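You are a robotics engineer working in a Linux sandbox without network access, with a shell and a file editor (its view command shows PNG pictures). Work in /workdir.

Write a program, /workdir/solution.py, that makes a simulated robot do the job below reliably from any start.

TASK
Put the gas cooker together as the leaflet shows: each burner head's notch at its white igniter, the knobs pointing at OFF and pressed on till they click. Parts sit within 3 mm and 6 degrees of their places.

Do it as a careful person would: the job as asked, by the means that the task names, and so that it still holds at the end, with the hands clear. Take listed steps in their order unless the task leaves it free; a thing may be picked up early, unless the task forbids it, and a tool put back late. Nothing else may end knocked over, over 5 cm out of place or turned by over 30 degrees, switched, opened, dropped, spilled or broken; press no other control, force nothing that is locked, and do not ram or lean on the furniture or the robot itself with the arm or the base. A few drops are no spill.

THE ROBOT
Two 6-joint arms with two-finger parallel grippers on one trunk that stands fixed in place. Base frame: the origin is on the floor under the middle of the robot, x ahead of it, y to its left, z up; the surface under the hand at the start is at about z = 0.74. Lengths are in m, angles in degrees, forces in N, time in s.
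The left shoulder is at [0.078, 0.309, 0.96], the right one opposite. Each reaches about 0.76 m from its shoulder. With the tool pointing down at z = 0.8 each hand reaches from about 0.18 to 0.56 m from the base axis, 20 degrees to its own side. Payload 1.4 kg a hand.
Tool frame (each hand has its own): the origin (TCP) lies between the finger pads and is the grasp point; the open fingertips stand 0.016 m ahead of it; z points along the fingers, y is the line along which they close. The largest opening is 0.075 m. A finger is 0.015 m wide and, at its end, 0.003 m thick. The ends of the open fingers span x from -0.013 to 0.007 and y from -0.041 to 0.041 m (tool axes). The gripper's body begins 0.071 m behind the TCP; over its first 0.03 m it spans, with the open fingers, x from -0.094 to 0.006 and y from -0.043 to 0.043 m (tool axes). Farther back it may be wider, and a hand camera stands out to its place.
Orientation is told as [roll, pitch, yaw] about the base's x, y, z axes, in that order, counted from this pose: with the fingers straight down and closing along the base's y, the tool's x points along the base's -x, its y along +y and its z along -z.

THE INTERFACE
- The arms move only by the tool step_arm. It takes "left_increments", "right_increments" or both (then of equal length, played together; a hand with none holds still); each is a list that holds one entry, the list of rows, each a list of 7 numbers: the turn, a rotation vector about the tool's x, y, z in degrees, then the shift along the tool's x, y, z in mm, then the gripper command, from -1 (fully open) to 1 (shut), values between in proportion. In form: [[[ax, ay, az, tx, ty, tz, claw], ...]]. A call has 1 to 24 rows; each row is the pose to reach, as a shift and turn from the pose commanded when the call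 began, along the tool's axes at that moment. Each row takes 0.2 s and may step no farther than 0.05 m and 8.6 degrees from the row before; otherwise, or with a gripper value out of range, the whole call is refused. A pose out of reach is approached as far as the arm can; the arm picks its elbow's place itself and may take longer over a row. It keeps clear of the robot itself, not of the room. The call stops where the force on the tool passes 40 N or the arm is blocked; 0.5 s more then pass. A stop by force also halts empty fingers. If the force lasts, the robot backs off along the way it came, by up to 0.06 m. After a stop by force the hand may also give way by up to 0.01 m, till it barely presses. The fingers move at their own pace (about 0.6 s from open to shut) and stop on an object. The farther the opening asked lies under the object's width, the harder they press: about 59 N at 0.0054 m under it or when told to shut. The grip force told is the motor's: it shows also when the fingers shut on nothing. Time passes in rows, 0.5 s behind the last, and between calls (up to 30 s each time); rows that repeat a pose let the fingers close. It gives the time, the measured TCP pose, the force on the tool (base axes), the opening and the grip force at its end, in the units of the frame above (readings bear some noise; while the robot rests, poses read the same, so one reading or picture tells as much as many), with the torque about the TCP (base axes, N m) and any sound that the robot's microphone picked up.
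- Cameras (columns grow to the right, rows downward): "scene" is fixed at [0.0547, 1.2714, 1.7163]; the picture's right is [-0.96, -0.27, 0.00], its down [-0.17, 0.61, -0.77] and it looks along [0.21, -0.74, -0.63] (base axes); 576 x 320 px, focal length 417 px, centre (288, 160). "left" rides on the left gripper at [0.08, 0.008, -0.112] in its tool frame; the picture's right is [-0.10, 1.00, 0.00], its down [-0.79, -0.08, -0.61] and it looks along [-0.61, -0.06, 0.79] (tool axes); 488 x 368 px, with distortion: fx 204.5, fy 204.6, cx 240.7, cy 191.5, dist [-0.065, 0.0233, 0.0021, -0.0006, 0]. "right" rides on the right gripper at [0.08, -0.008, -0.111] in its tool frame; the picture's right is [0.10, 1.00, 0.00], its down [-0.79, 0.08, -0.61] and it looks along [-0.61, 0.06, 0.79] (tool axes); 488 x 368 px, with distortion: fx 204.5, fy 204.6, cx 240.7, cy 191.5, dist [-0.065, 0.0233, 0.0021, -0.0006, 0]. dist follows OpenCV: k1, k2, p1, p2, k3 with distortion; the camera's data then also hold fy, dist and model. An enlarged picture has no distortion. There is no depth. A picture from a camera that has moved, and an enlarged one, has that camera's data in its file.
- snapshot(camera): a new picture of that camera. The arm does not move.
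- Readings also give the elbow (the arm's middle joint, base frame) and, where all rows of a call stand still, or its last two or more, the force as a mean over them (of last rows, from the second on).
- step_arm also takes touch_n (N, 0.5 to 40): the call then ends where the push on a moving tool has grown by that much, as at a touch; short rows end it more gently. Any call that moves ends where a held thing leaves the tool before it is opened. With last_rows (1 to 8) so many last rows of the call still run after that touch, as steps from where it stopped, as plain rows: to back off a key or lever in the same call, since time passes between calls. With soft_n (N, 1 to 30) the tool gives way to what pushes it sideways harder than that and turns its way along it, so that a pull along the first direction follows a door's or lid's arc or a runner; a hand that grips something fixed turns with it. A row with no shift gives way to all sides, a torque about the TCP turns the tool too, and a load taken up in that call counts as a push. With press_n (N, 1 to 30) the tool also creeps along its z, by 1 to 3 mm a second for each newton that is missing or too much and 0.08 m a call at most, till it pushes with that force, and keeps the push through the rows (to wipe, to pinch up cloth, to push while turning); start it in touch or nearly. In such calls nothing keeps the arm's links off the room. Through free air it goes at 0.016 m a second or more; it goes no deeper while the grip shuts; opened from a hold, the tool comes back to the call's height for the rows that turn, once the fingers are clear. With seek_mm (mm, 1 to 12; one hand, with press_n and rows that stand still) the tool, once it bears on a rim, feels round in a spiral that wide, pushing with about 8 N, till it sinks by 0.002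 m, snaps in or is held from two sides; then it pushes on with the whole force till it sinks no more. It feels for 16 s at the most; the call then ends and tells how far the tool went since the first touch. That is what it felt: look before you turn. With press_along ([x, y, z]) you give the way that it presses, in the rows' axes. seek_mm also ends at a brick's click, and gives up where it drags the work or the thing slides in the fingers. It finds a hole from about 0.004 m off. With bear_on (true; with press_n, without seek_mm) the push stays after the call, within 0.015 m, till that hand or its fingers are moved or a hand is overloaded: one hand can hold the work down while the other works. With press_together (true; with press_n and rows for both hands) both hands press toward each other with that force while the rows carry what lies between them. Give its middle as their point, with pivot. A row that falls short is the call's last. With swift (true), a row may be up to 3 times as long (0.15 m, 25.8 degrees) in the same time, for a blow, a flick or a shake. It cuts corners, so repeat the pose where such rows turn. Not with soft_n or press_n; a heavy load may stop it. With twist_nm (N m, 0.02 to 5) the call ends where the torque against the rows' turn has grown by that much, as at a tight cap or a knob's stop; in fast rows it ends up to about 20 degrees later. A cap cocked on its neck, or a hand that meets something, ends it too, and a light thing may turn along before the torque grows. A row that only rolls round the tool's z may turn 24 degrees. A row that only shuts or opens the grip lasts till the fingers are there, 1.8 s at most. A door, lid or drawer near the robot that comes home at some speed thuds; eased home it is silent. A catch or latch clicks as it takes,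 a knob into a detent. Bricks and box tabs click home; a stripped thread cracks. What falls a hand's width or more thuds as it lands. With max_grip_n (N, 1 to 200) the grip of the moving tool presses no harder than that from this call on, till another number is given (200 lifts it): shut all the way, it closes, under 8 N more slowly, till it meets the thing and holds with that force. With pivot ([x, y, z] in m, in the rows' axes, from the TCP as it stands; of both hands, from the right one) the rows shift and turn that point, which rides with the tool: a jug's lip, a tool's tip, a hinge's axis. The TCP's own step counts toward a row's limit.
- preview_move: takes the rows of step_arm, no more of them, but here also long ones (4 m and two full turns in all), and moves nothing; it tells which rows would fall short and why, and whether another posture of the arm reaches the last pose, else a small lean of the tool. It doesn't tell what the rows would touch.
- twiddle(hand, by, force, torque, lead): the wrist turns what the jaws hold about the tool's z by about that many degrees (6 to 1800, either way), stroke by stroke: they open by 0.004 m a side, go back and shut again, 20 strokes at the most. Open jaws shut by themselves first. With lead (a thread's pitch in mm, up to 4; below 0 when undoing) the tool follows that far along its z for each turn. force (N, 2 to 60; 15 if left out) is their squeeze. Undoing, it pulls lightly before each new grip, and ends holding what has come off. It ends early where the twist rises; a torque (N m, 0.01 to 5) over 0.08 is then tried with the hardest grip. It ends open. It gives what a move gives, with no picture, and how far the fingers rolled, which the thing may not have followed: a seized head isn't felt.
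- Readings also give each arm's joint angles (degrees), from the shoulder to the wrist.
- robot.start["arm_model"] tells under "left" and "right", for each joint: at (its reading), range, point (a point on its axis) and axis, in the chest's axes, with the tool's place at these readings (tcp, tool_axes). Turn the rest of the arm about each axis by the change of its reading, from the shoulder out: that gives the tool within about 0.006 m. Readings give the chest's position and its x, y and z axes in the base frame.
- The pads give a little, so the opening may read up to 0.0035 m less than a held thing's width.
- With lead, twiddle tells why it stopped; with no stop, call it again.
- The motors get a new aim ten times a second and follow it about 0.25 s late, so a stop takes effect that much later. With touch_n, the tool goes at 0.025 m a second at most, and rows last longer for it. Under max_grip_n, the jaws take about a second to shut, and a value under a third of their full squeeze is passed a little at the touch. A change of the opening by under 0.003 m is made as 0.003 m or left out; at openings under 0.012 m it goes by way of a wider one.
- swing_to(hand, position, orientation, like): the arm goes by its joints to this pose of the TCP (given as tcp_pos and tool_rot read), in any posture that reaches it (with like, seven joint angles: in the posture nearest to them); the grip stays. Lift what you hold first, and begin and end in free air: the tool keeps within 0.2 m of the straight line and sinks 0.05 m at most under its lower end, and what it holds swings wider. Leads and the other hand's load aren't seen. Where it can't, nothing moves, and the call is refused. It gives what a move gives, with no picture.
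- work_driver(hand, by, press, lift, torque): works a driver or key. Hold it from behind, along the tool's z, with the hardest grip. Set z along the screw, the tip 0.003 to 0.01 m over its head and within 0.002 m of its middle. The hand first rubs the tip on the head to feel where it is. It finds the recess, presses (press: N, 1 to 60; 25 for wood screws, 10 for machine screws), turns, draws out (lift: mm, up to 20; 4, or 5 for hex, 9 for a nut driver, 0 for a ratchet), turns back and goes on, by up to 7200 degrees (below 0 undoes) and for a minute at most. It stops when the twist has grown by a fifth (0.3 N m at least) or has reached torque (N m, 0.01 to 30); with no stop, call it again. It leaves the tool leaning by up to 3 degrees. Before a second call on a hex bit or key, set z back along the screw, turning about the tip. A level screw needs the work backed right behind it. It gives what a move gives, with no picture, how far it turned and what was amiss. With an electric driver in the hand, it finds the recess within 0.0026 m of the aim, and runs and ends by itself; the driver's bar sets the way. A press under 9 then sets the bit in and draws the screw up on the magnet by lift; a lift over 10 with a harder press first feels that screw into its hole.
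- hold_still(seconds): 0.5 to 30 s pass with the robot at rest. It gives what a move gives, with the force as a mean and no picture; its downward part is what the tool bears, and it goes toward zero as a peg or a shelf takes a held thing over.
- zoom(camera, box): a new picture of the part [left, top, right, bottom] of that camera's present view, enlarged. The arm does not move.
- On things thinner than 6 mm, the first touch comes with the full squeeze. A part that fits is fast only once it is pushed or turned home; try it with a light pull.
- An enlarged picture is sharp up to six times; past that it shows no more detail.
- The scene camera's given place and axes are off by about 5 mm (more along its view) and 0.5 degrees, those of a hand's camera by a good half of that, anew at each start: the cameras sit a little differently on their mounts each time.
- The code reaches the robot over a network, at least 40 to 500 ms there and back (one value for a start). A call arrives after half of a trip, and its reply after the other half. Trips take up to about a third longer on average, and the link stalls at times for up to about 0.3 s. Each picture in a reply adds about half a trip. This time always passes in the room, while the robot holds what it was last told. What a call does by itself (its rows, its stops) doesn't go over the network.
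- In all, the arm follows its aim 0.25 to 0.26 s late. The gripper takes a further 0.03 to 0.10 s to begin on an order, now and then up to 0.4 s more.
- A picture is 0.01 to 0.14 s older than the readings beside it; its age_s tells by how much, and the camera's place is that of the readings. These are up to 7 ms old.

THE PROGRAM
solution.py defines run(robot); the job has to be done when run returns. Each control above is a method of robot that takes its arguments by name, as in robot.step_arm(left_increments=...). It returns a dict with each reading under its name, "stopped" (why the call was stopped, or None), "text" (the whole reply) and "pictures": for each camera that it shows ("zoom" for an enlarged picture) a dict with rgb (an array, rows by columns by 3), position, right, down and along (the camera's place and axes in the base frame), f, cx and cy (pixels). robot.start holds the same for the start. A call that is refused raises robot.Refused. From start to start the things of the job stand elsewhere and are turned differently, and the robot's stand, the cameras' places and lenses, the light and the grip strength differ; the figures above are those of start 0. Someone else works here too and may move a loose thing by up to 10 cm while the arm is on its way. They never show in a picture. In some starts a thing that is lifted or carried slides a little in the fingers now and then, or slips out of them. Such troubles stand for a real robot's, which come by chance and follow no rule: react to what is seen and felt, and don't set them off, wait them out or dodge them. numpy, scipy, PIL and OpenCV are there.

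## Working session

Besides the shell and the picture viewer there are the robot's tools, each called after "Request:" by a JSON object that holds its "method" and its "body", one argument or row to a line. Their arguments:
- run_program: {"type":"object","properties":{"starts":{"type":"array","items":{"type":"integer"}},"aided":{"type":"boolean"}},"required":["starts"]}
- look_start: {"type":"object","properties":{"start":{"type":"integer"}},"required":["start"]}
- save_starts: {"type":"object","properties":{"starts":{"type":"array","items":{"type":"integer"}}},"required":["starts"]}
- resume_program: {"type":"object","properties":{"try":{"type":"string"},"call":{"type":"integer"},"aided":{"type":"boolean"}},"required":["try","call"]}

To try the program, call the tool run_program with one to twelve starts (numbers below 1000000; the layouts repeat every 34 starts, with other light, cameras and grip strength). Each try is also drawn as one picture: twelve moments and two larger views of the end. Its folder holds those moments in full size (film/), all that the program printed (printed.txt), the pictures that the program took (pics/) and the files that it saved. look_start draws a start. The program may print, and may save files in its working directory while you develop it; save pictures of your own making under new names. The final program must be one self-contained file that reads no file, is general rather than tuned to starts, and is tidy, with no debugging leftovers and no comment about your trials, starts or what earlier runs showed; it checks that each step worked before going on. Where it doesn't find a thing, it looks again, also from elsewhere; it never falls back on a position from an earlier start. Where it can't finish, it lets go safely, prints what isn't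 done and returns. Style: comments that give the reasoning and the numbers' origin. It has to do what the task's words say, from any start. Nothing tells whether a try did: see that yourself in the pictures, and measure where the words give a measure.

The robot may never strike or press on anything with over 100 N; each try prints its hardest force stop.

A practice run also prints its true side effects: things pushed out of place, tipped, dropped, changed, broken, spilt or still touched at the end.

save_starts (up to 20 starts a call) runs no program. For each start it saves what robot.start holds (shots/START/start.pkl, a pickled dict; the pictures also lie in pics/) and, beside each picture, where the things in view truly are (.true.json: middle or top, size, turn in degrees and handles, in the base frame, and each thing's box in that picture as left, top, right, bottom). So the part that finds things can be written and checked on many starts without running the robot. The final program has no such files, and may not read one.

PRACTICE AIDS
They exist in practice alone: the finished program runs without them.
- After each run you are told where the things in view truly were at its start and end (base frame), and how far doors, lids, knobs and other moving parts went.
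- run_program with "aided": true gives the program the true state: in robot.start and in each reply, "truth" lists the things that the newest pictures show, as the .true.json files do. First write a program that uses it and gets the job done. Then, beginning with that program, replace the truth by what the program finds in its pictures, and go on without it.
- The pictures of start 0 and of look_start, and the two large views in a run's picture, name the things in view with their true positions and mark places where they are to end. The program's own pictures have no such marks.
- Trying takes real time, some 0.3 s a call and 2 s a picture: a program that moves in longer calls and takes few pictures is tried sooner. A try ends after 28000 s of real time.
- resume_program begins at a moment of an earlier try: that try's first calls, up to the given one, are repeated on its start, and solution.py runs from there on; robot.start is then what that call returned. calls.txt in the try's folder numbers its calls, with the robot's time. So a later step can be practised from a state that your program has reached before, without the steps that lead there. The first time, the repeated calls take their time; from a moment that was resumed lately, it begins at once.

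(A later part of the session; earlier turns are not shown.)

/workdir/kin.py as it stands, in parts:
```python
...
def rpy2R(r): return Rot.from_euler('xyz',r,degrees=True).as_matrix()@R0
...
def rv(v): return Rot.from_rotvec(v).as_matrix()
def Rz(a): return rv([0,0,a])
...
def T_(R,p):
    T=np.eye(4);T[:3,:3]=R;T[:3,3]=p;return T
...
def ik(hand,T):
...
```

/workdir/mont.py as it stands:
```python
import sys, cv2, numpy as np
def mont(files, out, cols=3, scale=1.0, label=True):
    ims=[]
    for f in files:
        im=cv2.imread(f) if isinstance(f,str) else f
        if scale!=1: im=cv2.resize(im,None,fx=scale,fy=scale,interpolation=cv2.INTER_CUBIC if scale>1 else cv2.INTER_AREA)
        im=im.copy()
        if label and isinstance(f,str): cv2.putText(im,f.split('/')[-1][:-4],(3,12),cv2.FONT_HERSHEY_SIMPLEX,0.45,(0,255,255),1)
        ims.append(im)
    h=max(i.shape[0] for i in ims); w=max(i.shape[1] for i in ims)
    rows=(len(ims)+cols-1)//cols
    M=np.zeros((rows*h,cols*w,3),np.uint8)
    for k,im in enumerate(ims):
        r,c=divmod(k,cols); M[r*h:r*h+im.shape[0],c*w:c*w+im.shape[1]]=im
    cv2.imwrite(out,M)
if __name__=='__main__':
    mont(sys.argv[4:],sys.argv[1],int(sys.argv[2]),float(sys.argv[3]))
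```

View /workdir/tmp/m.png

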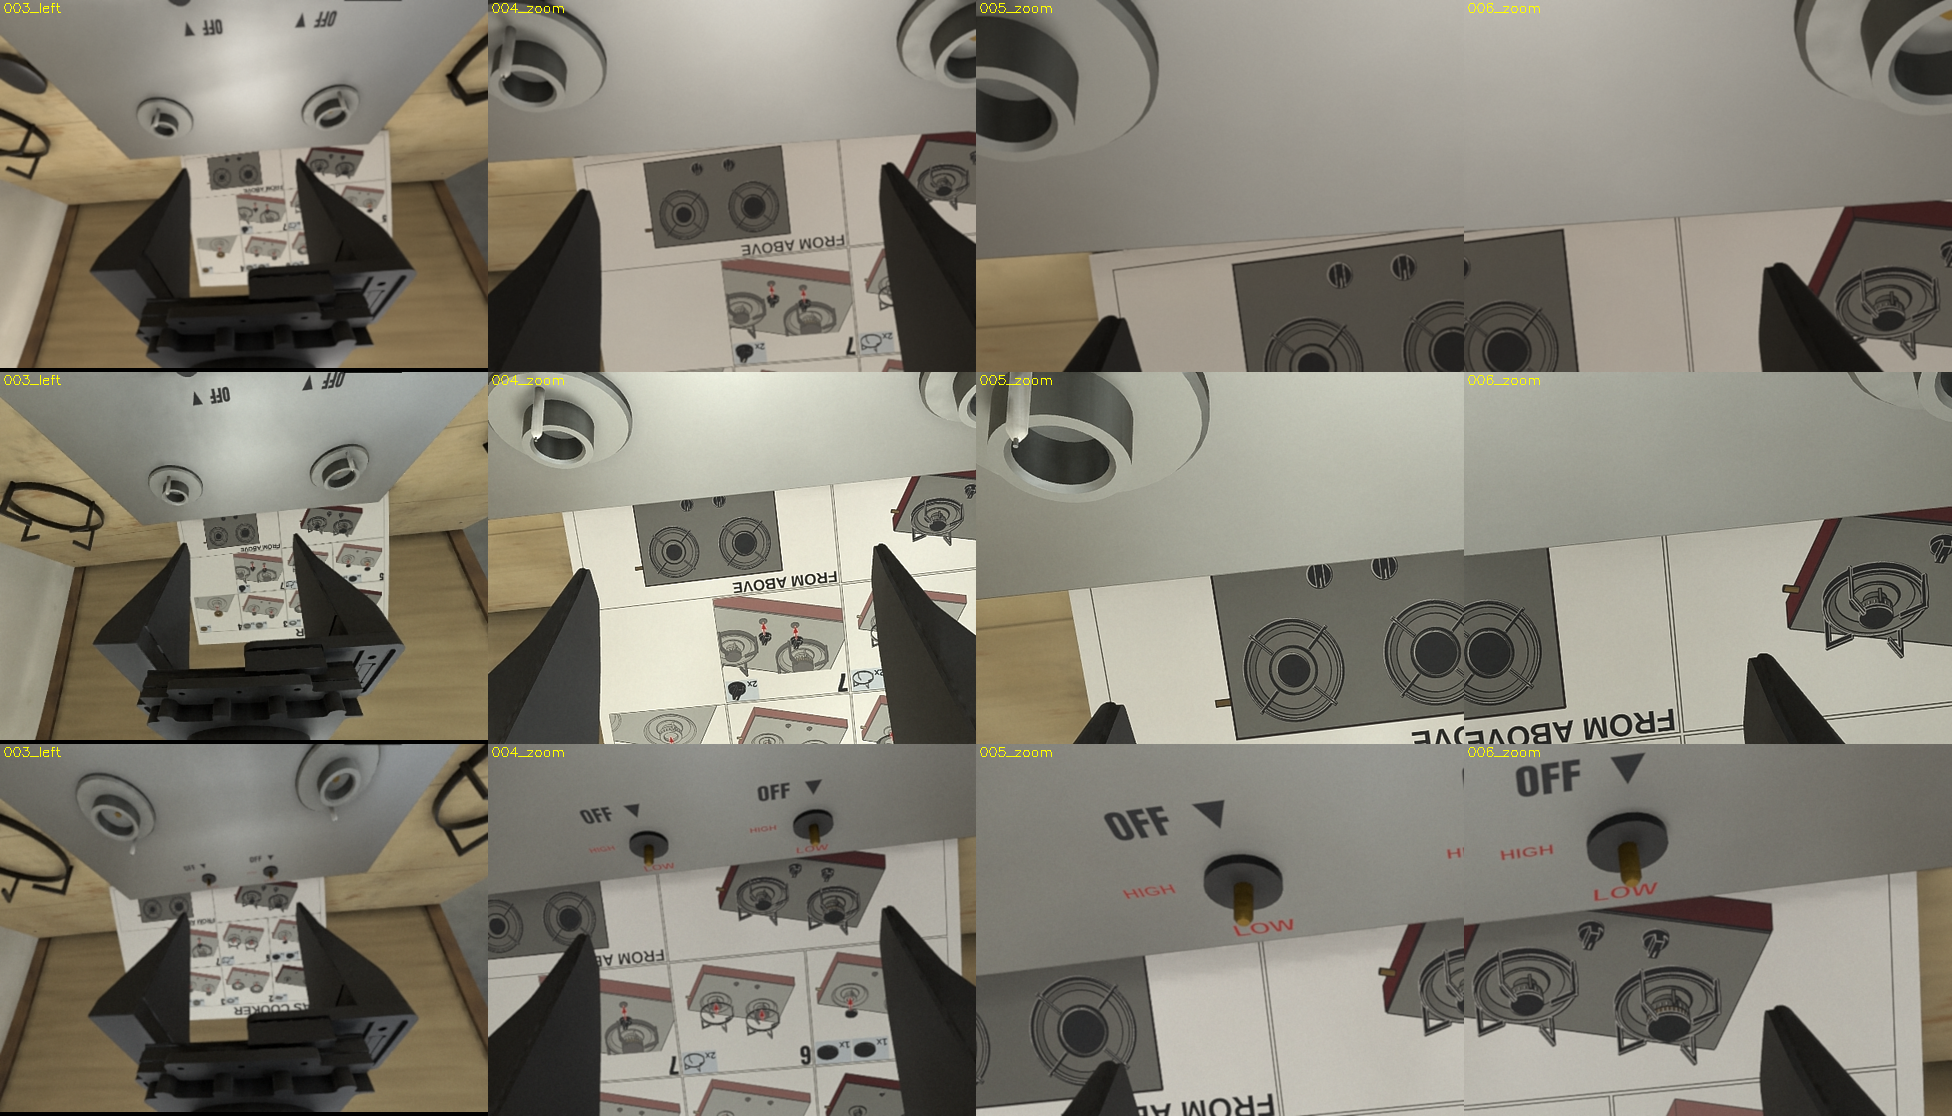

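```bash
cd /workdir; cat > tmp/st.py <<'EOF'
import sys; sys.path.insert(0,'/workdir')
from dev import *
for run in ['007_start2']:
    S=pickle.load(open(f'runs/{run}/steps.pkl','rb'))
    for i,(T,r) in enumerate(S[:96]):
        M=T_(rpy2R(r['left_tool_rot']),r['left_tcp_pos'])
        a=np.degrees(ik('left',M));c=np.degrees(ik('left',T))
        if i<64 or i%2: print(i,np.round((T[:3,3]-S[0][0][:3,3])*1000),np.round((M[:3,3]-T[:3,3])*1000,1),np.round(c[:4],1),np.round(a-c,2),r['left_force'])
for run in ['007_start2','007_start5','007_start10']:
    L=[l for l in pickle.load(open(f'runs/{run}/log.pkl','rb')) if l['tag']=='cal']
    A=np.array([np.degrees(ik('left',T_(rpy2R(l['read']['left_tool_rot']),l['read']['left_tcp_pos']))) for l in L])
    C=np.array([np.degrees(ik('left',l['cmd'])) for l in L])
    s=np.sign(C[1:]-A[:-1]);E=(A-C)[1:]
    for j in range(6):
        print(j,'up %.2f+-%.2f'%(E[s[:,j]>0,j].mean(),E[s[:,j]>0,j].std()),'dn %.2f+-%.2f'%(E[s[:,j]<0,j].mean(),E[s[:,j]<0,j].std()))
print(L[0]['truth'][:2])
EOF
python3 tmp/st.py
```

```text
0 [0. 0. 0.] [-1.8  0.3  5. ] [-6.6 39.  70.9 70.1] [-0.18 -0.77  0.1   0.5  -0.32  0.52] [-1.5, 0.6, 1.0]
1 [ 0.  0. -2.] [0.2 0.3 6.6] [-6.6 39.  71.3 69.7] [-0.17 -0.85 -0.22  0.4  -0.37  0.53] [1.0, 0.1, 2.2]
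2 [ 0.  0. -4.] [0.7 0.2 7.7] [-6.6 39.1 71.6 69.3] [-0.17 -0.76 -0.62  0.71 -0.37  0.53] [-0.5, -0.1, 1.1]
3 [ 0.  0. -6.] [1.  0.6 7.7] [-6.6 39.2 72.  68.9] [-0.09 -0.93 -0.36  0.42 -0.29  0.61] [5.2, -1.2, 2.4]
4 [ 0.  0. -8.] [1.2 0.3 7.6] [-6.6 39.2 72.3 68.5] [-0.12 -0.77 -0.59  0.59 -0.28  0.58] [2.9, 0.6, 2.5]
5 [  0.   0. -10.] [0.6 0.4 7.5] [-6.6 39.3 72.6 68.1] [-0.1  -0.83 -0.46  0.61 -0.27  0.5 ] [-0.7, -0.3, 1.7]
6 [  0.   0. -12.] [0.2 0.4 7.1] [-6.6 39.4 73.  67.6] [-0.15 -0.92 -0.22  0.47 -0.37  0.45] [0.1, -0.8, 1.1]
7 [  0.   0. -14.] [0.5 0.4 7.5] [-6.6 39.4 73.3 67.2] [-0.11 -0.98 -0.22  0.43 -0.28  0.49] [-0.2, -0.2, 1.8]
8 [  0.   0. -12.] [0.5 0.4 5.4] [-6.6 39.4 73.  67.6] [-0.11 -0.9   0.13  0.   -0.28  0.49] [-2.8, -0.1, 0.6]
9 [  0.   0. -10.] [0.3 0.2 3.3] [-6.6 39.3 72.6 68.1] [-0.13 -0.76  0.39 -0.31 -0.27  0.47] [-7.6, 0.5, -0.6]
10 [ 0.  0. -8.] [0.2 0.6 1.5] [-6.6 39.2 72.3 68.5] [-0.12 -0.62  0.58 -0.53 -0.36  0.48] [-7.1, -0.5, -2.2]
11 [ 0.  0. -6.] [-0.6  0.7  0.4] [-6.6 39.2 72.  68.9] [-0.11 -0.68  0.95 -0.74 -0.35  0.49] [-6.0, 1.0, -0.5]
12 [ 0.  0. -4.] [-0.1  0.9  0.1] [-6.6 39.1 71.6 69.3] [-0.08 -0.55  0.8  -0.72 -0.35  0.52] [-4.7, 0.5, -0.7]
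13 [ 0.  0. -2.] [0.5 0.6 0.4] [-6.6 39.  71.3 69.7] [-0.11 -0.51  0.65 -0.71 -0.36  0.49] [0.1, -0.3, -0.3]
14 [0. 0. 0.] [-0.3  0.7 -1. ] [-6.6 39.  70.9 70.1] [-0.1  -0.46  0.92 -0.83 -0.34  0.5 ] [-5.5, 0.3, -1.3]
15 [0. 0. 2.] [ 0.1  0.8 -0.8] [-6.6 38.9 70.5 70.6] [-0.08 -0.37  0.72 -0.72 -0.34  0.52] [-4.0, 0.3, -1.3]
16 [0. 0. 4.] [-0.5  1.  -1.2] [-6.6 38.9 70.1 71. ] [-0.06 -0.3   0.74 -0.6  -0.32  0.54] [-7.0, 0.8, -1.4]
17 [0. 0. 6.] [-0.6  0.8 -1.9] [-6.6 38.8 69.8 71.4] [-0.08 -0.2   0.74 -0.61 -0.31  0.52] [-3.4, 0.7, -1.6]
18 [0. 0. 8.] [-0.5  0.9 -2.1] [-6.6 38.8 69.4 71.8] [-0.07 -0.17  0.75 -0.64 -0.31  0.53] [-8.2, 1.1, -2.7]
19 [ 0.  0. 10.] [-0.8  0.9 -3.6] [-6.6 38.7 69.  72.3] [-0.07 -0.11  1.01 -0.86 -0.3   0.53] [-2.1, 0.1, -2.0]
20 [ 0.  0. 12.] [-0.1  0.6 -2.8] [-6.6 38.7 68.6 72.7] [-0.1  -0.06  0.72 -0.73 -0.31  0.5 ] [0.6, -1.3, -0.6]
21 [ 0.  0. 14.] [-1.3  1.3 -2.7] [-6.6 38.7 68.2 73.1] [-0.02 -0.07  0.76 -0.46 -0.28  0.58] [-3.6, 0.4, -4.1]
22 [ 0.  0. 16.] [-0.8  1.  -3.5] [-6.6 38.7 67.8 73.6] [-0.04 -0.03  0.87 -0.7  -0.29  0.46] [-3.9, 0.8, -2.0]
23 [ 0.  0. 18.] [-0.9  0.2 -4. ] [-6.6 38.6 67.4 74. ] [-0.16 -0.03  0.98 -0.82 -0.29  0.44] [3.9, -0.2, -1.3]
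24 [ 0.  0. 16.] [-0.4  0.8 -2.1] [-6.6 38.7 67.8 73.6] [-0.08 -0.05  0.57 -0.48 -0.3   0.52] [-0.6, 0.3, -0.5]
25 [ 0.  0. 14.] [-0.3  1.  -0.3] [-6.6 38.7 68.2 73.1] [-0.04 -0.06  0.17 -0.08 -0.3   0.46] [-0.5, -0.4, -1.1]
26 [ 0.  0. 12.] [0.1 0.9 1.6] [-6.6 38.7 68.6 72.7] [-0.05 -0.09 -0.23  0.25 -0.31  0.45] [3.3, -0.2, 0.7]
27 [ 0.  0. 10.] [-0.8  1.1  1. ] [-6.6 38.7 69.  72.3] [-0.03 -0.1  -0.04  0.27 -0.29  0.47] [3.4, -0.3, 1.3]
28 [0. 0. 8.] [-0.7  0.7  1.9] [-6.6 38.8 69.4 71.8] [-0.08 -0.19 -0.11  0.34 -0.3   0.42] [4.2, -0.3, 1.4]
29 [0. 0. 6.] [-0.5  1.   2.3] [-6.6 38.8 69.8 71.4] [-0.04 -0.16 -0.25  0.45 -0.3   0.46] [3.3, 0.0, 1.4]
30 [0. 0. 4.] [-0.7  0.7  2.9] [-6.6 38.9 70.1 71. ] [-0.1  -0.33 -0.13  0.39 -0.31  0.5 ] [2.8, 0.1, 1.2]
31 [0. 0. 2.] [0.3 1.  4.1] [-6.6 38.9 70.5 70.6] [-0.04 -0.34 -0.43  0.5  -0.33  0.46] [1.7, -0.8, 1.6]
32 [-2.  0.  2.] [0.1 0.4 1.3] [-6.6 38.4 71.4 70.2] [-0.12  0.14 -0.5   0.5  -0.29  0.48] [8.1, -1.0, 1.7]
33 [-4.  0.  2.] [-0.8  1.6 -2.2] [-6.6 37.9 72.2 69.9] [ 0.02  0.52 -0.24  0.36 -0.33  0.52] [7.4, -0.4, 1.9]
34 [-6.  0.  2.] [-0.8  1.1 -4.5] [-6.7 37.4 73.  69.6] [-0.04  1.03 -0.49  0.49 -0.29  0.56] [5.1, -1.1, 0.9]
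35 [-8.  0.  2.] [-1.5  1.6 -5.1] [-6.7 36.9 73.8 69.3] [ 0.03  1.08 -0.37  0.53 -0.27  0.53] [6.9, -0.8, 0.0]
36 [-10.   0.   2.] [-1.1  1.6 -5. ] [-6.7 36.4 74.6 68.9] [ 0.04  1.06 -0.39  0.46 -0.28  0.54] [5.9, -0.1, 0.2]
37 [-12.   0.   2.] [-1.  1. -5.] [-6.8 35.9 75.4 68.6] [-0.05  1.11 -0.45  0.48 -0.28  0.55] [11.2, -1.2, 2.0]
38 [-14.   0.   2.] [-0.8  1.6 -4.9] [-6.8 35.5 76.2 68.3] [ 0.03  1.13 -0.51  0.51 -0.28  0.63] [7.7, -0.3, 0.1]
39 [-16.   0.   2.] [-1.   1.7 -4.5] [-6.8 35.  77.  68. ] [ 0.05  1.06 -0.48  0.55 -0.28  0.55] [6.5, -0.5, -0.4]
40 [-14.   0.   2.] [-3.   1.9 -4.7] [-6.8 35.5 76.2 68.3] [ 0.05  0.69  0.19  0.36 -0.27  0.55] [-1.6, 0.4, -0.7]
41 [-12.   0.   2.] [-4.5  1.9 -4.4] [-6.8 35.9 75.4 68.6] [ 0.02  0.21  0.87  0.05 -0.28  0.52] [-2.4, 0.6, -1.8]
42 [-10.   0.   2.] [-2.1  1.6 -1.4] [-6.7 36.4 74.6 68.9] [ 0.03 -0.15  0.62 -0.14 -0.27  0.53] [-2.7, 1.0, -0.4]
43 [-8.  0.  2.] [-1.1  1.7  0.8] [-6.7 36.9 73.8 69.3] [ 0.08 -0.63  0.79 -0.44 -0.23  0.48] [-5.6, 1.3, -0.8]
44 [-6.  0.  2.] [0.2 1.1 2.8] [-6.7 37.4 73.  69.6] [-0.   -0.88  0.67 -0.56 -0.29  0.4 ] [-5.9, 0.6, -1.2]
45 [-4.  0.  2.] [-0.1  1.   2. ] [-6.6 37.9 72.2 69.9] [-0.02 -0.94  0.94 -0.78 -0.29  0.38] [-5.9, 0.9, -2.1]
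46 [-2.  0.  2.] [0.1 1.  2.5] [-6.6 38.4 71.4 70.2] [-0.01 -0.8   0.62 -0.5  -0.27  0.39] [-7.3, -0.6, -2.0]
47 [0. 0. 2.] [0.7 1.1 3.4] [-6.6 38.9 70.5 70.6] [ 0.01 -0.89  0.55 -0.53 -0.3   0.31] [-0.7, -0.6, 0.2]
48 [2. 0. 2.] [-0.3  0.8  2.8] [-6.5 39.4 69.7 70.9] [-0.03 -0.8   0.59 -0.36 -0.26  0.27] [-12.5, 1.9, -2.4]
49 [4. 0. 2.] [0.5 0.3 2.6] [-6.5 40.  68.8 71.2] [-0.09 -0.8   0.6  -0.58 -0.29  0.21] [-6.5, 0.5, -0.1]
50 [6. 0. 2.] [-0.2  0.6  2.1] [-6.5 40.5 67.9 71.6] [-0.06 -0.87  0.86 -0.67 -0.27  0.24] [-10.5, 0.3, -1.4]
51 [8. 0. 2.] [0.1 0.2 2.5] [-6.5 41.  67.  72. ] [-0.11 -0.91  0.82 -0.69 -0.29  0.19] [-8.4, 1.0, -2.5]
52 [10.  0.  2.] [0.  0.  2.2] [-6.4 41.6 66.1 72.3] [-0.14 -0.93  0.93 -0.78 -0.29  0.16] [-6.2, -0.1, -1.0]
53 [12.  0.  2.] [0.2 0.3 2.7] [-6.4 42.1 65.2 72.7] [-0.09 -0.78  0.6  -0.49 -0.27  0.21] [-9.9, 0.1, -2.0]
54 [14.  0.  2.] [0.4 0.  2.3] [-6.4 42.7 64.2 73.1] [-0.12 -0.84  0.77 -0.7  -0.29  0.08] [-6.2, -0.3, -1.5]
55 [16.  0.  2.] [ 0.1 -0.3  3.4] [-6.3 43.2 63.3 73.5] [-0.16 -0.93  0.69 -0.53 -0.29  0.04] [-6.4, -0.4, -1.5]
56 [14.  0.  2.] [2.2 0.  3.5] [-6.4 42.7 64.2 73.1] [-0.1  -0.47 -0.14 -0.26 -0.3   0.1 ] [-1.9, 0.1, -0.7]
57 [12.  0.  2.] [ 1.6 -0.7  1.4] [-6.4 42.1 65.2 72.7] [-0.18  0.12 -0.58  0.18 -0.23  0.12] [7.6, -0.9, 1.4]
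58 [10.  0.  2.] [-0.7  0.5 -1.7] [-6.4 41.6 66.1 72.3] [-0.06  0.45 -0.28  0.37 -0.24  0.14] [6.3, -0.9, 1.5]
59 [8. 0. 2.] [-0.9  0.7 -4.1] [-6.5 41.  67.  72. ] [-0.05  0.91 -0.44  0.47 -0.3   0.15] [5.8, 0.1, 1.2]
60 [6. 0. 2.] [-1.5  0.4 -6.6] [-6.5 40.5 67.9 71.6] [-0.1   1.27 -0.41  0.47 -0.26  0.21] [1.1, 0.0, -0.5]
61 [4. 0. 2.] [-1.   0.8 -5.9] [-6.5 40.  68.8 71.2] [-0.05  1.15 -0.38  0.37 -0.28  0.25] [6.3, 0.0, 0.4]
62 [2. 0. 2.] [-0.5  1.1 -5.4] [-6.5 39.4 69.7 70.9] [ 0.    1.37 -0.83  0.71 -0.27  0.31] [6.8, -0.6, 0.0]
63 [0. 0. 2.] [-0.6  1.6 -5.7] [-6.6 38.9 70.5 70.6] [ 0.06  1.22 -0.53  0.45 -0.28  0.36] [6.6, -0.6, 0.6]
65 [ 0. -4.  2.] [-1.6  3.2 -5.1] [-7.1 39.  70.3 70.6] [ 0.26  0.89 -0.12  0.37 -0.27  0.56] [5.6, -0.2, 0.9]
67 [ 0. -8.  2.] [-1.8  3.4 -5.4] [-7.6 39.2 70.1 70.7] [ 0.27  0.84  0.03  0.27 -0.26  0.67] [7.8, 0.4, 1.2]
69 [  0. -12.   2.] [-2.4  3.5 -5. ] [-8.1 39.3 69.9 70.8] [ 0.28  0.67  0.23  0.24 -0.25  0.59] [3.8, 0.2, -0.2]
71 [  0. -16.   2.] [-3.   3.6 -5. ] [-8.6 39.5 69.6 70.9] [ 0.28  0.51  0.5   0.14 -0.24  0.68] [-2.2, 0.7, -1.6]
73 [  0. -12.   2.] [-2.6  0.8 -4.9] [-8.1 39.3 69.9 70.8] [-0.06  0.6   0.3   0.14 -0.26  0.14] [0.8, -0.5, -0.6]
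75 [ 0. -8.  2.] [-2.2 -0.7 -5.1] [-7.6 39.2 70.1 70.7] [-0.22  0.75  0.1   0.2  -0.26 -0.32] [1.3, -1.2, -1.3]
77 [ 0. -4.  2.] [-1.8 -0.7 -4.8] [-7.1 39.  70.3 70.6] [-0.2   0.84 -0.12  0.32 -0.27 -0.4 ] [5.1, -0.6, 0.5]
79 [0. 0. 2.] [-1.2 -0.7 -4.8] [-6.6 38.9 70.5 70.6] [-0.19  0.99 -0.37  0.42 -0.28 -0.39] [5.8, -1.1, 0.1]
81 [0. 4. 2.] [-1.4 -0.4 -4.9] [-6.1 38.8 70.7 70.5] [-0.16  1.04 -0.4   0.51 -0.27 -0.36] [6.2, -0.8, 1.6]
83 [0. 8. 2.] [-1.8 -0.7 -5.7] [-5.5 38.7 70.9 70.4] [-0.2   1.07 -0.26  0.42 -0.27 -0.4 ] [6.8, -1.2, 0.2]
85 [ 0. 12.  2.] [-1.5 -0.7 -5.5] [-5.  38.6 71.  70.3] [-0.2   1.14 -0.41  0.51 -0.29 -0.4 ] [4.7, -1.4, 0.1]
87 [ 0. 16.  2.] [-1.8  0.2 -5.4] [-4.5 38.5 71.2 70.3] [-0.09  0.92 -0.1   0.3  -0.31 -0.29] [6.1, -0.2, 0.5]
89 [ 0. 12.  2.] [-1.8  2.3 -5.5] [-5.  38.6 71.  70.3] [ 0.17  0.99 -0.17  0.41 -0.3   0.17] [-0.8, 1.3, -1.4]
91 [0. 8. 2.] [-2.1  3.6 -5.5] [-5.5 38.7 70.9 70.4] [ 0.34  0.77  0.18  0.17 -0.21  0.64] [2.8, -0.7, -0.6]
93 [0. 4. 2.] [-2.6  3.  -5.1] [-6.1 38.8 70.7 70.5] [ 0.24  0.64  0.3   0.18 -0.2   0.64] [0.0, 0.4, -0.6]
95 [0. 0. 2.] [-2.8  3.4 -5.3] [-6.6 38.9 70.5 70.6] [ 0.29  0.58  0.45  0.1  -0.19  0.69] [1.1, -0.9, -0.6]
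0 up -0.11+-0.10 dn 0.09+-0.10
1 up -0.68+-0.19 dn 0.85+-0.18
2 up -0.52+-0.13 dn 0.53+-0.27
3 up -0.44+-0.24 dn 0.34+-0.28
4 up -0.51+-0.13 dn 0.48+-0.19
5 up -0.43+-0.18 dn 0.45+-0.15
0 up -0.20+-0.11 dn 0.14+-0.13
1 up -0.66+-0.18 dn 0.77+-0.17
2 up -0.43+-0.19 dn 0.55+-0.16
3 up -0.42+-0.20 dn 0.43+-0.17
4 up -0.54+-0.14 dn 0.54+-0.10
5 up -0.32+-0.13 dn 0.30+-0.15
0 up -0.24+-0.11 dn 0.19+-0.16
1 up -0.59+-0.22 dn 0.67+-0.20
2 up -0.49+-0.18 dn 0.59+-0.19
3 up -0.46+-0.21 dn 0.46+-0.24
4 up -0.69+-0.11 dn 0.57+-0.15
5 up -0.45+-0.16 dn 0.32+-0.13
[{'name': 'gas cooker', 'centre': [0.431, 0.091, 0.786], 'size': [0.422, 0.25, 0.093], 'yaw': -91.0, 'tilt': 0, 'foot_top_z': [0.74, 0.833]}, {'name': 'burner tray', 'centre': [0.255, 0.505, 0.747], 'size': [0.136, 0.136, 0.014], 'yaw': -89.0, 'tilt': 0, 'foot_top_z': [0.74, 0.754]}]
```

```bash
cd /workdir; cat > tmp/bp.py <<'EOF'
import sys; sys.path.insert(0,'/workdir')
from dev import *
import json
c=json.load(open('runs/004_start2/pics/005_zoom.json'))
def bp(u,v,z):
    u=u/1.5;v=(v-960)/1.5
    d=np.array(c['along'])+np.array(c['right'])*(u-c['cx'])/c['f']+np.array(c['down'])*(v-c['cy'])/c['f']
    p=np.array(c['position']);return p+d*(z-p[2])/d[2]
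FL,BL,BR=bp(152,1120,.8),bp(367,967,.8),bp(702,1232,.8)
ex=BR-BL;ey=BL-FL;print(np.linalg.norm(ex),np.linalg.norm(ey));O=(FL+BR)/2;ex/=np.linalg.norm(ex);ey/=np.linalg.norm(ey)
for n,u,v,z in [('big',366,1075,.803),('bigtop',367,1060,.82),('small',540,1216,.803),('spin',298,1199,.802),('tri',325,1180,.8),('ign',342,1091,.803),('ign2',524,1231,.803),('bigL',327,1076,.803),('bigR',406,1076,.803)]:
    P=bp(u,v,z)-O;print(n,round(P@ex,4),round(P@ey,4))
print(O)
EOF
python3 tmp/bp.py; python3 mont.py tmp/m.png 4 1.0 $(ls runs/007_start2/pics/*zoom.png | sed -n 4,15p)
```

```text
0.39469412154347816 0.24410073310701536
big -0.1059 0.0393
bigtop -0.1061 0.0419
small 0.0968 0.0368
spin -0.0482 -0.0861
tri -0.0487 -0.0575
ign -0.1068 0.0133
ign2 0.0982 0.0175
bigL -0.1277 0.0155
bigR -0.0818 0.0623
[0.5537 0.2257 0.8   ]
```

View /workdir/tmp/m.png

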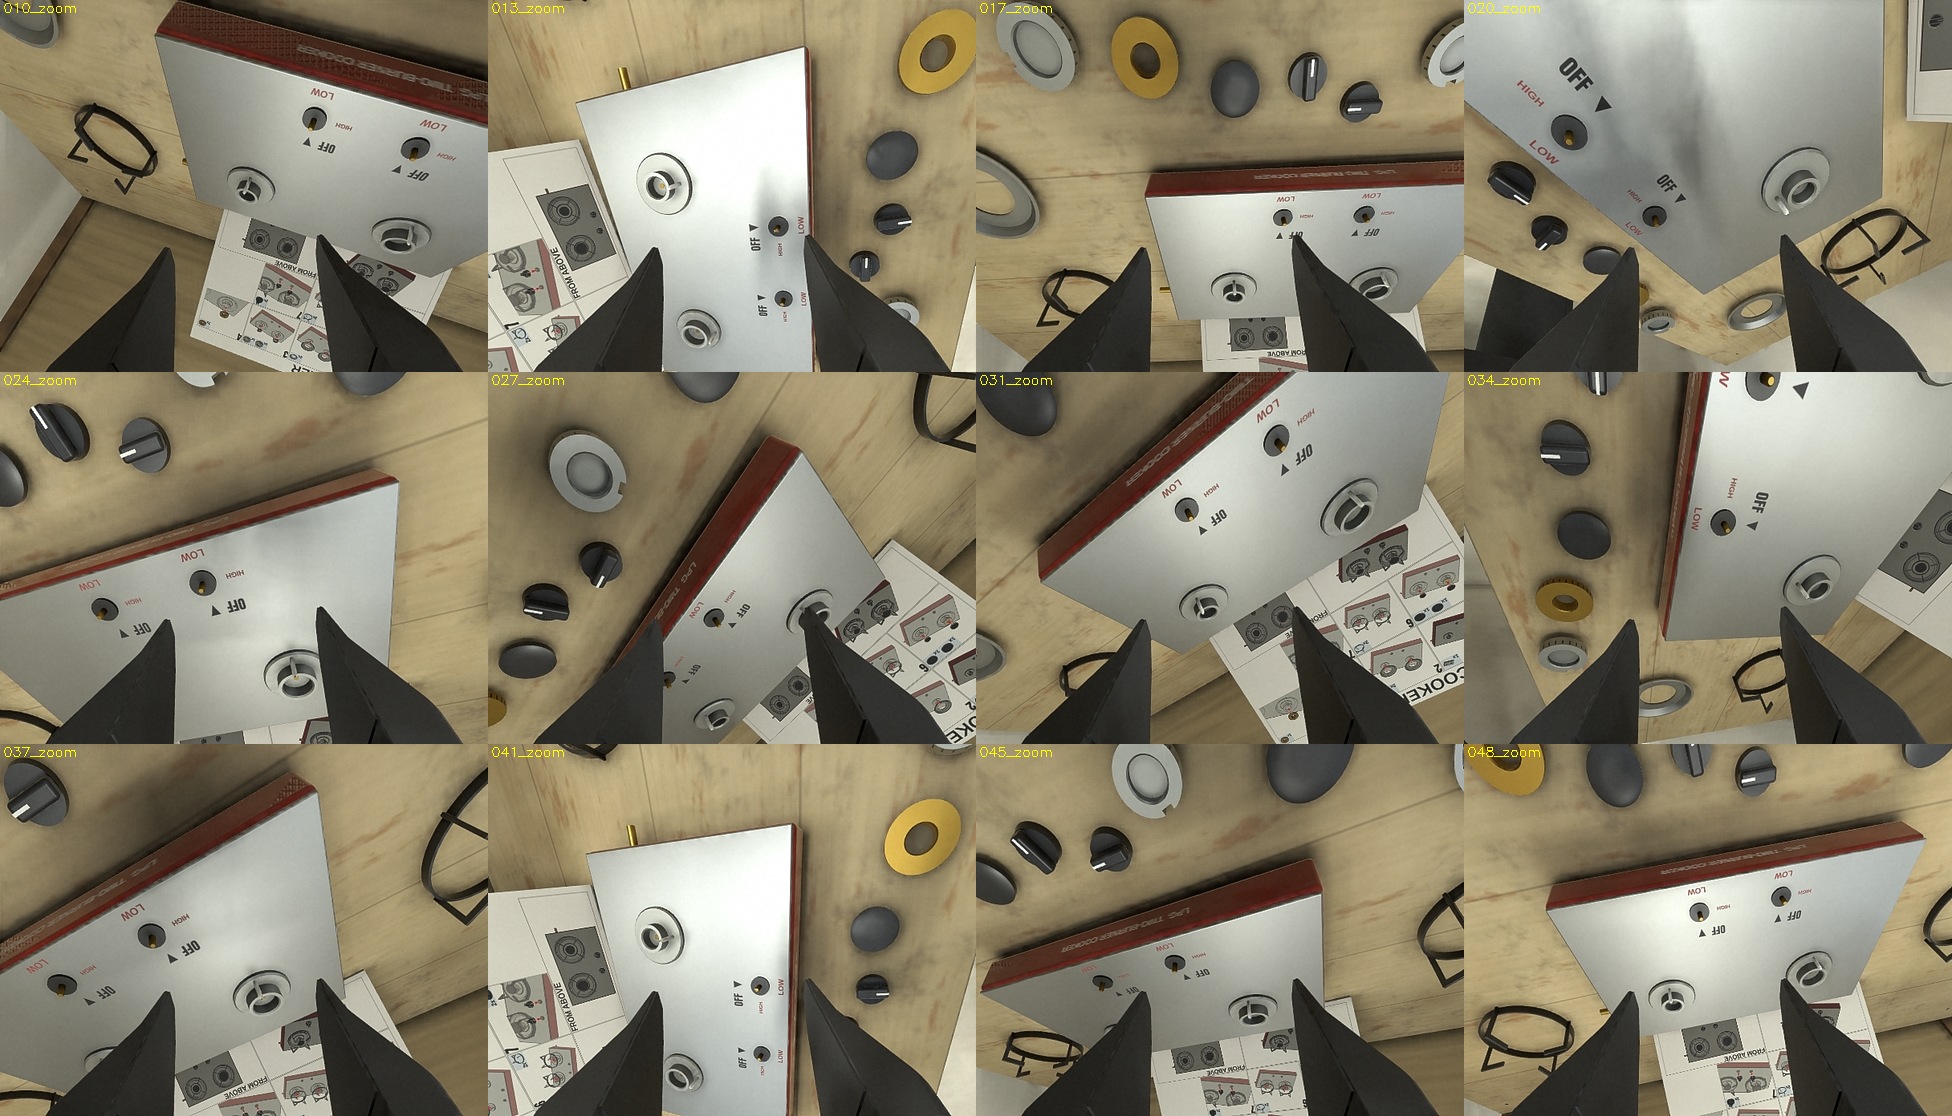

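```bash
cd /workdir; cat > vis.py <<'EOF'
import cv2
import numpy as np
from kin import *
cv2.setNumThreads(1)
def inv(T):
    R=T[:3,:3].T;return T_(R,-R@T[:3,3])
def app(T,X): return np.asarray(X,float)@T[:3,:3].T+T[:3,3]
def expo(x): return T_(rv(x[3:]),x[:3])
def logt(T): return np.r_[T[:3,3],Rot.from_matrix(T[:3,:3]).as_rotvec()]
def hull(points):
    from scipy.spatial import ConvexHull
    return np.unique(np.round(ConvexHull(points).equations,7),axis=0)
class Shape:
    def __init__(s):
        s.arcs=[];s.segs=[];s.sils=[];s.tubes=[];s.hulls=[]
    def arc(s,r,z,c=(0,0),span=(0,2*np.pi),w=1.,tag=''): s.arcs.append((c[0],c[1],z,r,span[0],span[1],w,tag))
    def path(s,*pts,w=1.,tag=''):
        for a,b in zip(pts,pts[1:]): s.segs.append((np.array(a,float),np.array(b,float),w,tag))
    def tube(s,r,z0,z1,c=(0,0),bore=0.,w=1.,tag=''):
        s.tubes.append((c[0],c[1],bore,r,z0,z1))
        if w: s.sils.append((c[0],c[1],r,z0,z1,w,tag))
    def box(s,lo,hi,turn=0.):
        P=np.array([[x,y,z] for x in(lo[0],hi[0]) for y in(lo[1],hi[1]) for z in(lo[2],hi[2])])
        s.hulls.append(hull(P@Rz(turn).T))
    def sample(s,eye,step,counts=None):
        X=[];D=[];W=[];G=[];cn=[]
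        def num(L):
            n=counts[len(cn)] if counts is not None else max(1,int(round(L/step)))
            cn.append(n);return (np.arange(n)+.5)/n
        for cx,cy,z,r,a0,a1,w,tag in s.arcs:
            a=a0+(a1-a0)*num(r*(a1-a0));c,sn=np.cos(a),np.sin(a)
            X.append(np.c_[cx+r*c,cy+r*sn,z+0*a]);D.append(np.c_[-sn,c,0*a]);W+=[w]*len(a);G+=[tag]*len(a)
        segs=list(s.segs)
        for cx,cy,r,z0,z1,w,tag in s.sils:
            d=np.hypot(eye[0]-cx,eye[1]-cy);b=np.arctan2(eye[1]-cy,eye[0]-cx);h=np.arccos(min(r/d,1))
            for a in(b-h,b+h):
                x,y=cx+r*np.cos(a),cy+r*np.sin(a)
                segs.append((np.array([x,y,z0]),np.array([x,y,z1]),w*(d>r*1.1),tag))
        for a,b,w,tag in segs:
            L=np.linalg.norm(b-a);t=num(L)
            X.append(a+t[:,None]*(b-a));D.append(np.tile((b-a)/L,(len(t),1)));W+=[w]*len(t);G+=[tag]*len(t)
        s.counts=cn
        return np.vstack(X),np.vstack(D),np.array(W,float),np.array(G)
    def hides(s,X,eye,grow=-.0002):
        V=eye-X;hid=np.zeros(len(X),bool)
        vz=np.where(np.abs(V[:,2])<1e-9,1e-9,V[:,2]);vv=(V[:,:2]**2).sum(1)+1e-12
        for cx,cy,ri,ro,z0,z1 in s.tubes:
            ta,tb=(z0-grow-X[:,2])/vz,(z1+grow-X[:,2])/vz
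            t0,t1=np.maximum(np.minimum(ta,tb),0),np.minimum(np.maximum(ta,tb),1)
            P=X[:,:2]-[cx,cy]
            rad=lambda t:np.linalg.norm(P+t[:,None]*V[:,:2],axis=1)
            near=rad(np.clip(-(P*V[:,:2]).sum(1)/vv,t0,t1))
            hid|=(t1>t0)&(near<ro+grow)&(np.maximum(rad(t0),rad(t1))>(ri-grow if ri else -1))
        for E in s.hulls:
            d=X@E[:,:3].T+E[:,3]-grow;v=V@E[:,:3].T;v=np.where(np.abs(v)<1e-12,1e-12,v);t=-d/v
            hid|=np.maximum(np.where(v<0,t,0).max(1),0)<np.minimum(np.where(v>0,t,1).min(1),1)
        return hid
def lookup(img,uv):
    m=uv.astype(np.float32)
    return cv2.remap(img,m[...,0],m[...,1],cv2.INTER_LINEAR,borderMode=cv2.BORDER_REPLICATE)
class View:
    def __init__(s,pic):
        s.rgb=pic['rgb'];s.img=cv2.GaussianBlur(s.rgb.astype(np.float32),(0,0),.8)
        s.f=pic['f'];s.fy=pic.get('fy',s.f);s.dist=pic.get('dist')
        half=0 if s.dist is not None else .5
        s.c=np.array([pic['cx'],pic['cy']])-half
        U,_,Vt=np.linalg.svd(np.c_[pic['right'],pic['down'],pic['along']])
        s.read=T_(U@Vt,pic['position']);s.size=np.array(s.rgb.shape[1::-1]);s.blockers=[];s._maps={}
        fine=s.img-cv2.GaussianBlur(s.img,(0,0),1.5)
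        s.noise=max(.25,1.5*float(np.median(np.abs(fine))))
    def project(s,X):
        z=np.maximum(X[...,2],1e-3);x,y=X[...,0]/z,X[...,1]/z
        if s.dist is not None:
            k1,k2,p1,p2,_=s.dist;r2=x*x+y*y;k=1+k1*r2+k2*r2*r2
            x,y=x*k+2*p1*x*y+p2*(r2+2*x*x),y*k+p1*(r2+2*y*y)+2*p2*x*y
        return np.stack([s.f*x+s.c[0],s.fy*y+s.c[1]],-1)
    def inside(s,uv,m=3): return np.all((uv>m)&(uv<s.size-1-m),axis=-1)
    def blocked(s,Xc,others=()):
        b=np.zeros(len(Xc),bool)
        for sh,T,grow in list(s.blockers)+list(others):
            Ti=inv(T);b|=sh.hides(app(Ti,Xc),Ti[:3,3],grow)
        return b
    def normals(s,Xc,Dc):
        uv=s.project(Xc);t=s.project(Xc+1e-4*Dc)-uv;L=np.linalg.norm(t,axis=-1,keepdims=True)+1e-12
        t=t/L;return uv,np.stack([-t[...,1],t[...,0]],-1),L[...,0]*1e4*Xc[...,2]/s.f
    def visible(s,shape,T,px=4,others=(),clip=True,step=None):
        eye=inv(T)[:3,3]
        X,D,W,G=shape.sample(eye,step or px*np.linalg.norm(eye)/s.f)
        Xc=app(T,X);uv,n,L=s.normals(Xc,D@T[:3,:3].T)
        k=(W>0)&(L>.2)
        if clip: k&=s.inside(uv)&(Xc[:,2]>.02)
        k=np.flatnonzero(k);k=k[~shape.hides(X[k],eye)]
        if clip: k=k[~s.blocked(Xc[k],others)]
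        s.kept=k
        return X[k],D[k],W[k]*np.minimum(L[k],1),G[k]
    def edges(s,uv,n,reach,sigma):
        K=int(np.ceil(reach))+4;k=np.arange(-K,K+1.);t=np.c_[n[:,1],-n[:,0]]
        P=uv[:,None]+k[None,:,None]*n[:,None]
        a,b,c=(lookup(s.img,P+o*t[:,None]) for o in(-1.5,0,1.5))
        I=(a+b+c)/3;d=np.sqrt(((I[:,2:]-I[:,:-2])**2).mean(2))/2;k=k[1:-1]
        side=np.sqrt(((a-c)**2).mean(2))[:,1:-1]/3
        m=d[:,3:-3];floor=np.minimum(np.minimum(d[:,:-6],d[:,6:]),np.minimum(d[:,1:-5],d[:,5:-1]))
        ridge=m-floor;lo,hi=d[:,2:-4],d[:,4:-2];k=k[3:-3]
        good=(m>=lo)&(m>hi)&(ridge>1.5*s.noise)&(side[:,3:-3]<.6*m)
        st=good*ridge/(ridge+5*s.noise)
        off=k+np.clip(.5*(lo-hi)/np.minimum(lo-2*m+hi,-1e-6),-.5,.5)
        j=np.argmax(st*np.exp(-.5*(off/sigma)**2),1);i=np.arange(len(j))
        return off[i,j],st[i,j]
    def maps(s,tol):
        if 'thin' not in s._maps:
            gx,gy=(cv2.Sobel(s.img,cv2.CV_32F,*o)/8 for o in((1,0),(0,1)))
            a,b=(gx*gx-gy*gy).mean(2),(2*gx*gy).mean(2)
            ang=.5*np.arctan2(cv2.GaussianBlur(b,(0,0),1),cv2.GaussianBlur(a,(0,0),1));mag=np.hypot(a,b)**.5
            P=np.stack(np.meshgrid(*map(np.arange,s.size)),-1);n=np.stack([np.cos(ang),np.sin(ang)],-1)
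            at=lambda o:lookup(mag,P+o*n)
            ridge=mag-np.minimum(np.minimum(at(-3),at(3)),np.minimum(at(-2),at(2)))
            s._maps['thin']=((mag>=at(-1))&(mag>=at(1))&(ridge>2*s.noise))*ridge/(np.abs(ridge)+8*s.noise),ang
        if tol not in s._maps:
            st,ang=s._maps['thin'];r=int(round(tol*.7));ker=cv2.getStructuringElement(cv2.MORPH_ELLIPSE,(2*r+1,2*r+1))
            M=np.array([cv2.GaussianBlur(cv2.dilate((st*np.maximum(np.cos(2*(ang-k*np.pi/12)),0)**4).astype(np.float32),ker),(0,0),tol*.45) for k in range(12)])
            M-=.7*M.mean(0);M[:,[0,-1]]=0;M[:,:,[0,-1]]=0
            s._maps[tol]=M
        return s._maps[tol]
    def scan(s,shape,T,shifts,tol,px=7,others=(),clip=False):
        """edge score of the shape at T moved by each of shifts (camera frame)"""
        X,D,W,_=s.visible(shape,T,px,others,clip)
        if len(X)<6: return np.zeros(len(shifts))
        Xc=app(T,X);_,n,_=s.normals(Xc,D@T[:3,:3].T)
        b=np.round(np.arctan2(n[:,1],n[:,0])*12/np.pi).astype(int)%12
        M=s.maps(tol);out=[]
        for part in np.array_split(shifts,1+len(shifts)*len(X)//300000):
            uv=np.clip(np.rint(s.project((Xc[None]+part[:,None]).astype(np.float32))),0,s.size-1).astype(int)
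            out.append(M[b,uv[...,1],uv[...,0]]@W/W.sum())
        return np.concatenate(out)
    def equations(s,X,D,W,T,reach):
        Xc=app(T,X);uv,n,_=s.normals(Xc,D@T[:3,:3].T)
        off,st=s.edges(uv,n,reach,reach*.5)
        g=np.stack([((s.project(Xc+1e-5*e)-uv)*n).sum(1)/1e-5 for e in T[:3,:3].T],1)
        return np.c_[g,np.cross(X,g)],off,st
def fit(items,T,sd,reaches=(8,6,4,3,2,2),prior=None):
    """items: (view, frame->camera, shape, others). T: the shape's pose in the frame."""
    prior=T if prior is None else prior;Wp=np.diag(1/np.asarray(sd,float)**2)
    for it,reach in enumerate(reaches):
        if it%2==0: S=[v.visible(sh,C@T,4,oth) for v,C,sh,oth in items]
        E=[(*v.equations(X,D,W,C@T,reach),W) for (v,C,_,_),(X,D,W,_) in zip(items,S) if len(X)]
        if not E: return T,0.,Wp,0
        J,off,st,W=(np.concatenate(e) for e in zip(*E))
        x=np.zeros(6);x0=logt(inv(T)@prior);c=max(.5,reach*.25)
        for _ in range(4):
            r=off-J@x;w=W*st/(1+(r/c)**2)**(1 if _==0 else 2)/max(1,reach*.5)**2
            H=J.T@(J*w[:,None])+Wp;x=np.linalg.solve(H,J.T@(w*off)+Wp@x0)
        T=T@expo(x)
    r=off-J@x
    q=float((W*np.minimum(st*2,1)*np.exp(-.5*(r/.8)**2)).sum()/W.sum())
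    return T,q,H,W.sum()
def draw(v,shape,T,others=(),scale=2,im=None):
    if im is None: im=cv2.resize(v.rgb[...,::-1],None,fx=scale,fy=scale,interpolation=cv2.INTER_CUBIC)
    X,D,W,_=v.visible(shape,T,4,others)
    if len(X):
        J,off,st=v.equations(X,D,W,T,3)
        for p,o,t in zip(v.project(app(T,X)),off,st):
            q=np.round((p+.5)*scale-.5).astype(int)
            cv2.rectangle(im,(q[0],q[1]),(q[0]+(scale>1),q[1]+(scale>1)),(0,255,0) if t>0 and abs(o)<1 else (0,0,255),-1)
    return im
EOF
cat > geo.py <<'EOF'
from vis import *
mm=1e-3
CK=dict(hx=199.,hy=124.,top=60.,bx0=-105.,bx1=100.,by=38.,rb=32.,hb=4.,ro0=19.,ri0=16.,ro1=14.,ri1=11.,hc=20.,ig0=26.,ig1=20.,rig=2.3,hig=29.,
 sx0=-48.,sx1=42.,sy=-86.,rd=11.,hd=2.,rs=3.,hs=15.,rst=2.,t0=23.,t1=34.,tw=4.5,ch=1.2)
def cooker(p):
    p={k:v*mm for k,v in p.items()};s=Shape();hx,hy=p['hx'],p['hy']
    s.path((-hx,-hy,0),(hx,-hy,0),(hx,hy,0),(-hx,hy,0),(-hx,-hy,0),w=.4)
    for i in(0,1):
        c=(p[f'bx{i}'],p['by']);ro,ri=p[f'ro{i}'],p[f'ri{i}'];g=(c[0],c[1]-p[f'ig{i}'])
        s.arc(p['rb'],0,c);s.arc(p['rb'],p['hb'],c);s.tube(p['rb'],0,p['hb'],c)
        s.arc(ro,p['hb'],c,w=.5);s.arc(ro,p['hc'],c);s.arc(ri,p['hc'],c);s.arc(ri-p['ch'],p['hc']-p['ch'],c);s.tube(ro,p['hb'],p['hc'],c,ri-p['ch'])
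        s.tube(p['rig'],p['hb'],p['hig'],g)
        c=(p[f'sx{i}'],p['sy'])
        s.arc(p['rd'],0,c);s.arc(p['rd'],p['hd'],c);s.tube(p['rd'],0,p['hd'],c,w=0)
        s.tube(p['rs'],p['hd'],p['hs']-.001,c);s.arc(p['rst'],p['hs'],c)
        a,b,d=(c[0],c[1]+p['t0'],0),(c[0]+p['tw'],c[1]+p['t1'],0),(c[0]-p['tw'],c[1]+p['t1'],0)
        s.path(a,b,d,a)
    return s
EOF
cat > tmp/ck1.py <<'EOF'
import sys; sys.path.insert(0,'/workdir')
from dev import *
from geo import *
from mont import mont
def finger_block(w=.075):
    s=Shape()
    for sg in(-1,1):
        P=[(x,sg*(w/2+y),z) for x,y,z in [(.004,0,.016),(-.006,0,.016),(.004,.004,.016),(-.006,.004,.016),(.009,0,0),(.009,.008,0),(-.016,0,0),(-.016,.008,0),(.008,0,-.07),(.008,.045,-.07),(-.09,0,-.07),(-.09,.045,-.07)]]
        s.hulls.append(hull(P))
    s.box((-.095,-.07,-.11),(.008,.07,-.068))
    return s
FB=finger_block()
def toolT(l,h='left'): return T_(rpy2R(l['read'][h+'_tool_rot']),l['read'][h+'_tcp_pos'])
def load(run,tags):
    out=[]
    for l in pickle.load(open(f'runs/{run}/log.pkl','rb')):
        if l['tag'] in tags:
            v=View(l['pic']);v.tool=toolT(l);v.blockers=[(FB,inv(v.read)@v.tool,.003)];v.l=l;out.append(v)
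    return out
def ckT(l):
    t=l['truth'][0];R=Rz(np.radians(t['yaw']));p=np.array(t['centre'])-R@[.011,0,0];p[2]=.8
    return T_(R,p)
def locate(v,sh,T0,rng=.03,step=.003,dz=(-.012,0,.012),yaws=(-6,-3,0,3,6),tol=5):
    g=np.arange(-rng,rng+1e-9,step);G=np.array([(x,y,z) for x in g for y in g for z in dz])
    c=[]
    for a in yaws:
        T=T0@T_(Rz(np.radians(a)),[0,0,0]);S=G@T0[:3,:3].T
        sc=v.scan(sh,T,S,tol,clip=True);i=np.argmax(sc);T=T.copy();T[:3,3]+=S[i];c.append((sc[i],T))
    c.sort(key=lambda x:-x[0])
    res=[fit([(v,np.eye(4),sh,())],T,[.02]*3+[.08]*3,(14,12,10,8,6,4,3,2,2)) for _,T in c[:3]]
    return max(res,key=lambda r:r[1])
if __name__=='__main__':
    V=load('007_start2',['cal']);sh=cooker(CK);ims=[]
    for v in V:
        t=time.time()
        v.T,q,H,n=locate(v,sh,inv(v.read)@ckT(v.l));print(round(q,2),int(n),round(v.noise,2),round(time.time()-t,2),end=' | ')
        ims.append(draw(v,sh,v.T,scale=1))
    mont(ims[:12],'tmp/m.png',4)
    pickle.dump([v.T for v in V],open('tmp/ckT2.pkl','wb'))
EOF
python3 tmp/ck1.py
```

```text
0.58 302 0.99 0.35 | 0.53 314 0.87 0.3 | 0.52 194 1.0 0.26 | 0.54 315 0.76 0.3 | 0.62 228 0.77 0.26 | 0.64 193 0.9 0.23 | 0.61 339 0.91 0.36 | 0.59 228 0.78 0.28 | 0.68 238 0.83 0.33 | 0.55 273 0.94 0.3 | 0.55 187 0.93 0.29 | 0.62 290 0.99 0.35 | 0.58 297 0.82 0.35 | 0.61 346 0.9 0.32 | 0.56 252 1.02 0.3 | 0.58 361 0.82 0.35 | 0.53 300 1.0 0.33 | 0.66 257 0.82 0.28 | 0.57 301 0.95 0.32 | 0.59 268 0.87 0.29 | 0.6 269 0.88 0.31 | 0.62 324 0.88 0.27 | 0.66 139 0.96 0.24 | 0.61 325 0.87 0.35 | 0.57 164 0.93 0.25 | 0.52 368 0.8 0.35 | 0.53 313 0.83 0.34 | 0.63 312 0.99 0.33 | 0.66 246 0.82 0.32 | 0.75 109 0.91 0.29 | 0.55 346 0.78 0.34 | 0.47 386 0.78 0.48 | 0.58 290 0.86 0.29 | 0.53 354 0.74 0.37 | 0.59 246 0.71 0.34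 | 0.6 273 0.88 0.37 | 0.58 263 1.17 0.34 | 0.62 132 0.85 0.27 | 0.62 251 1.07 0.33 | 0.76 119 0.91 0.23 | 
```

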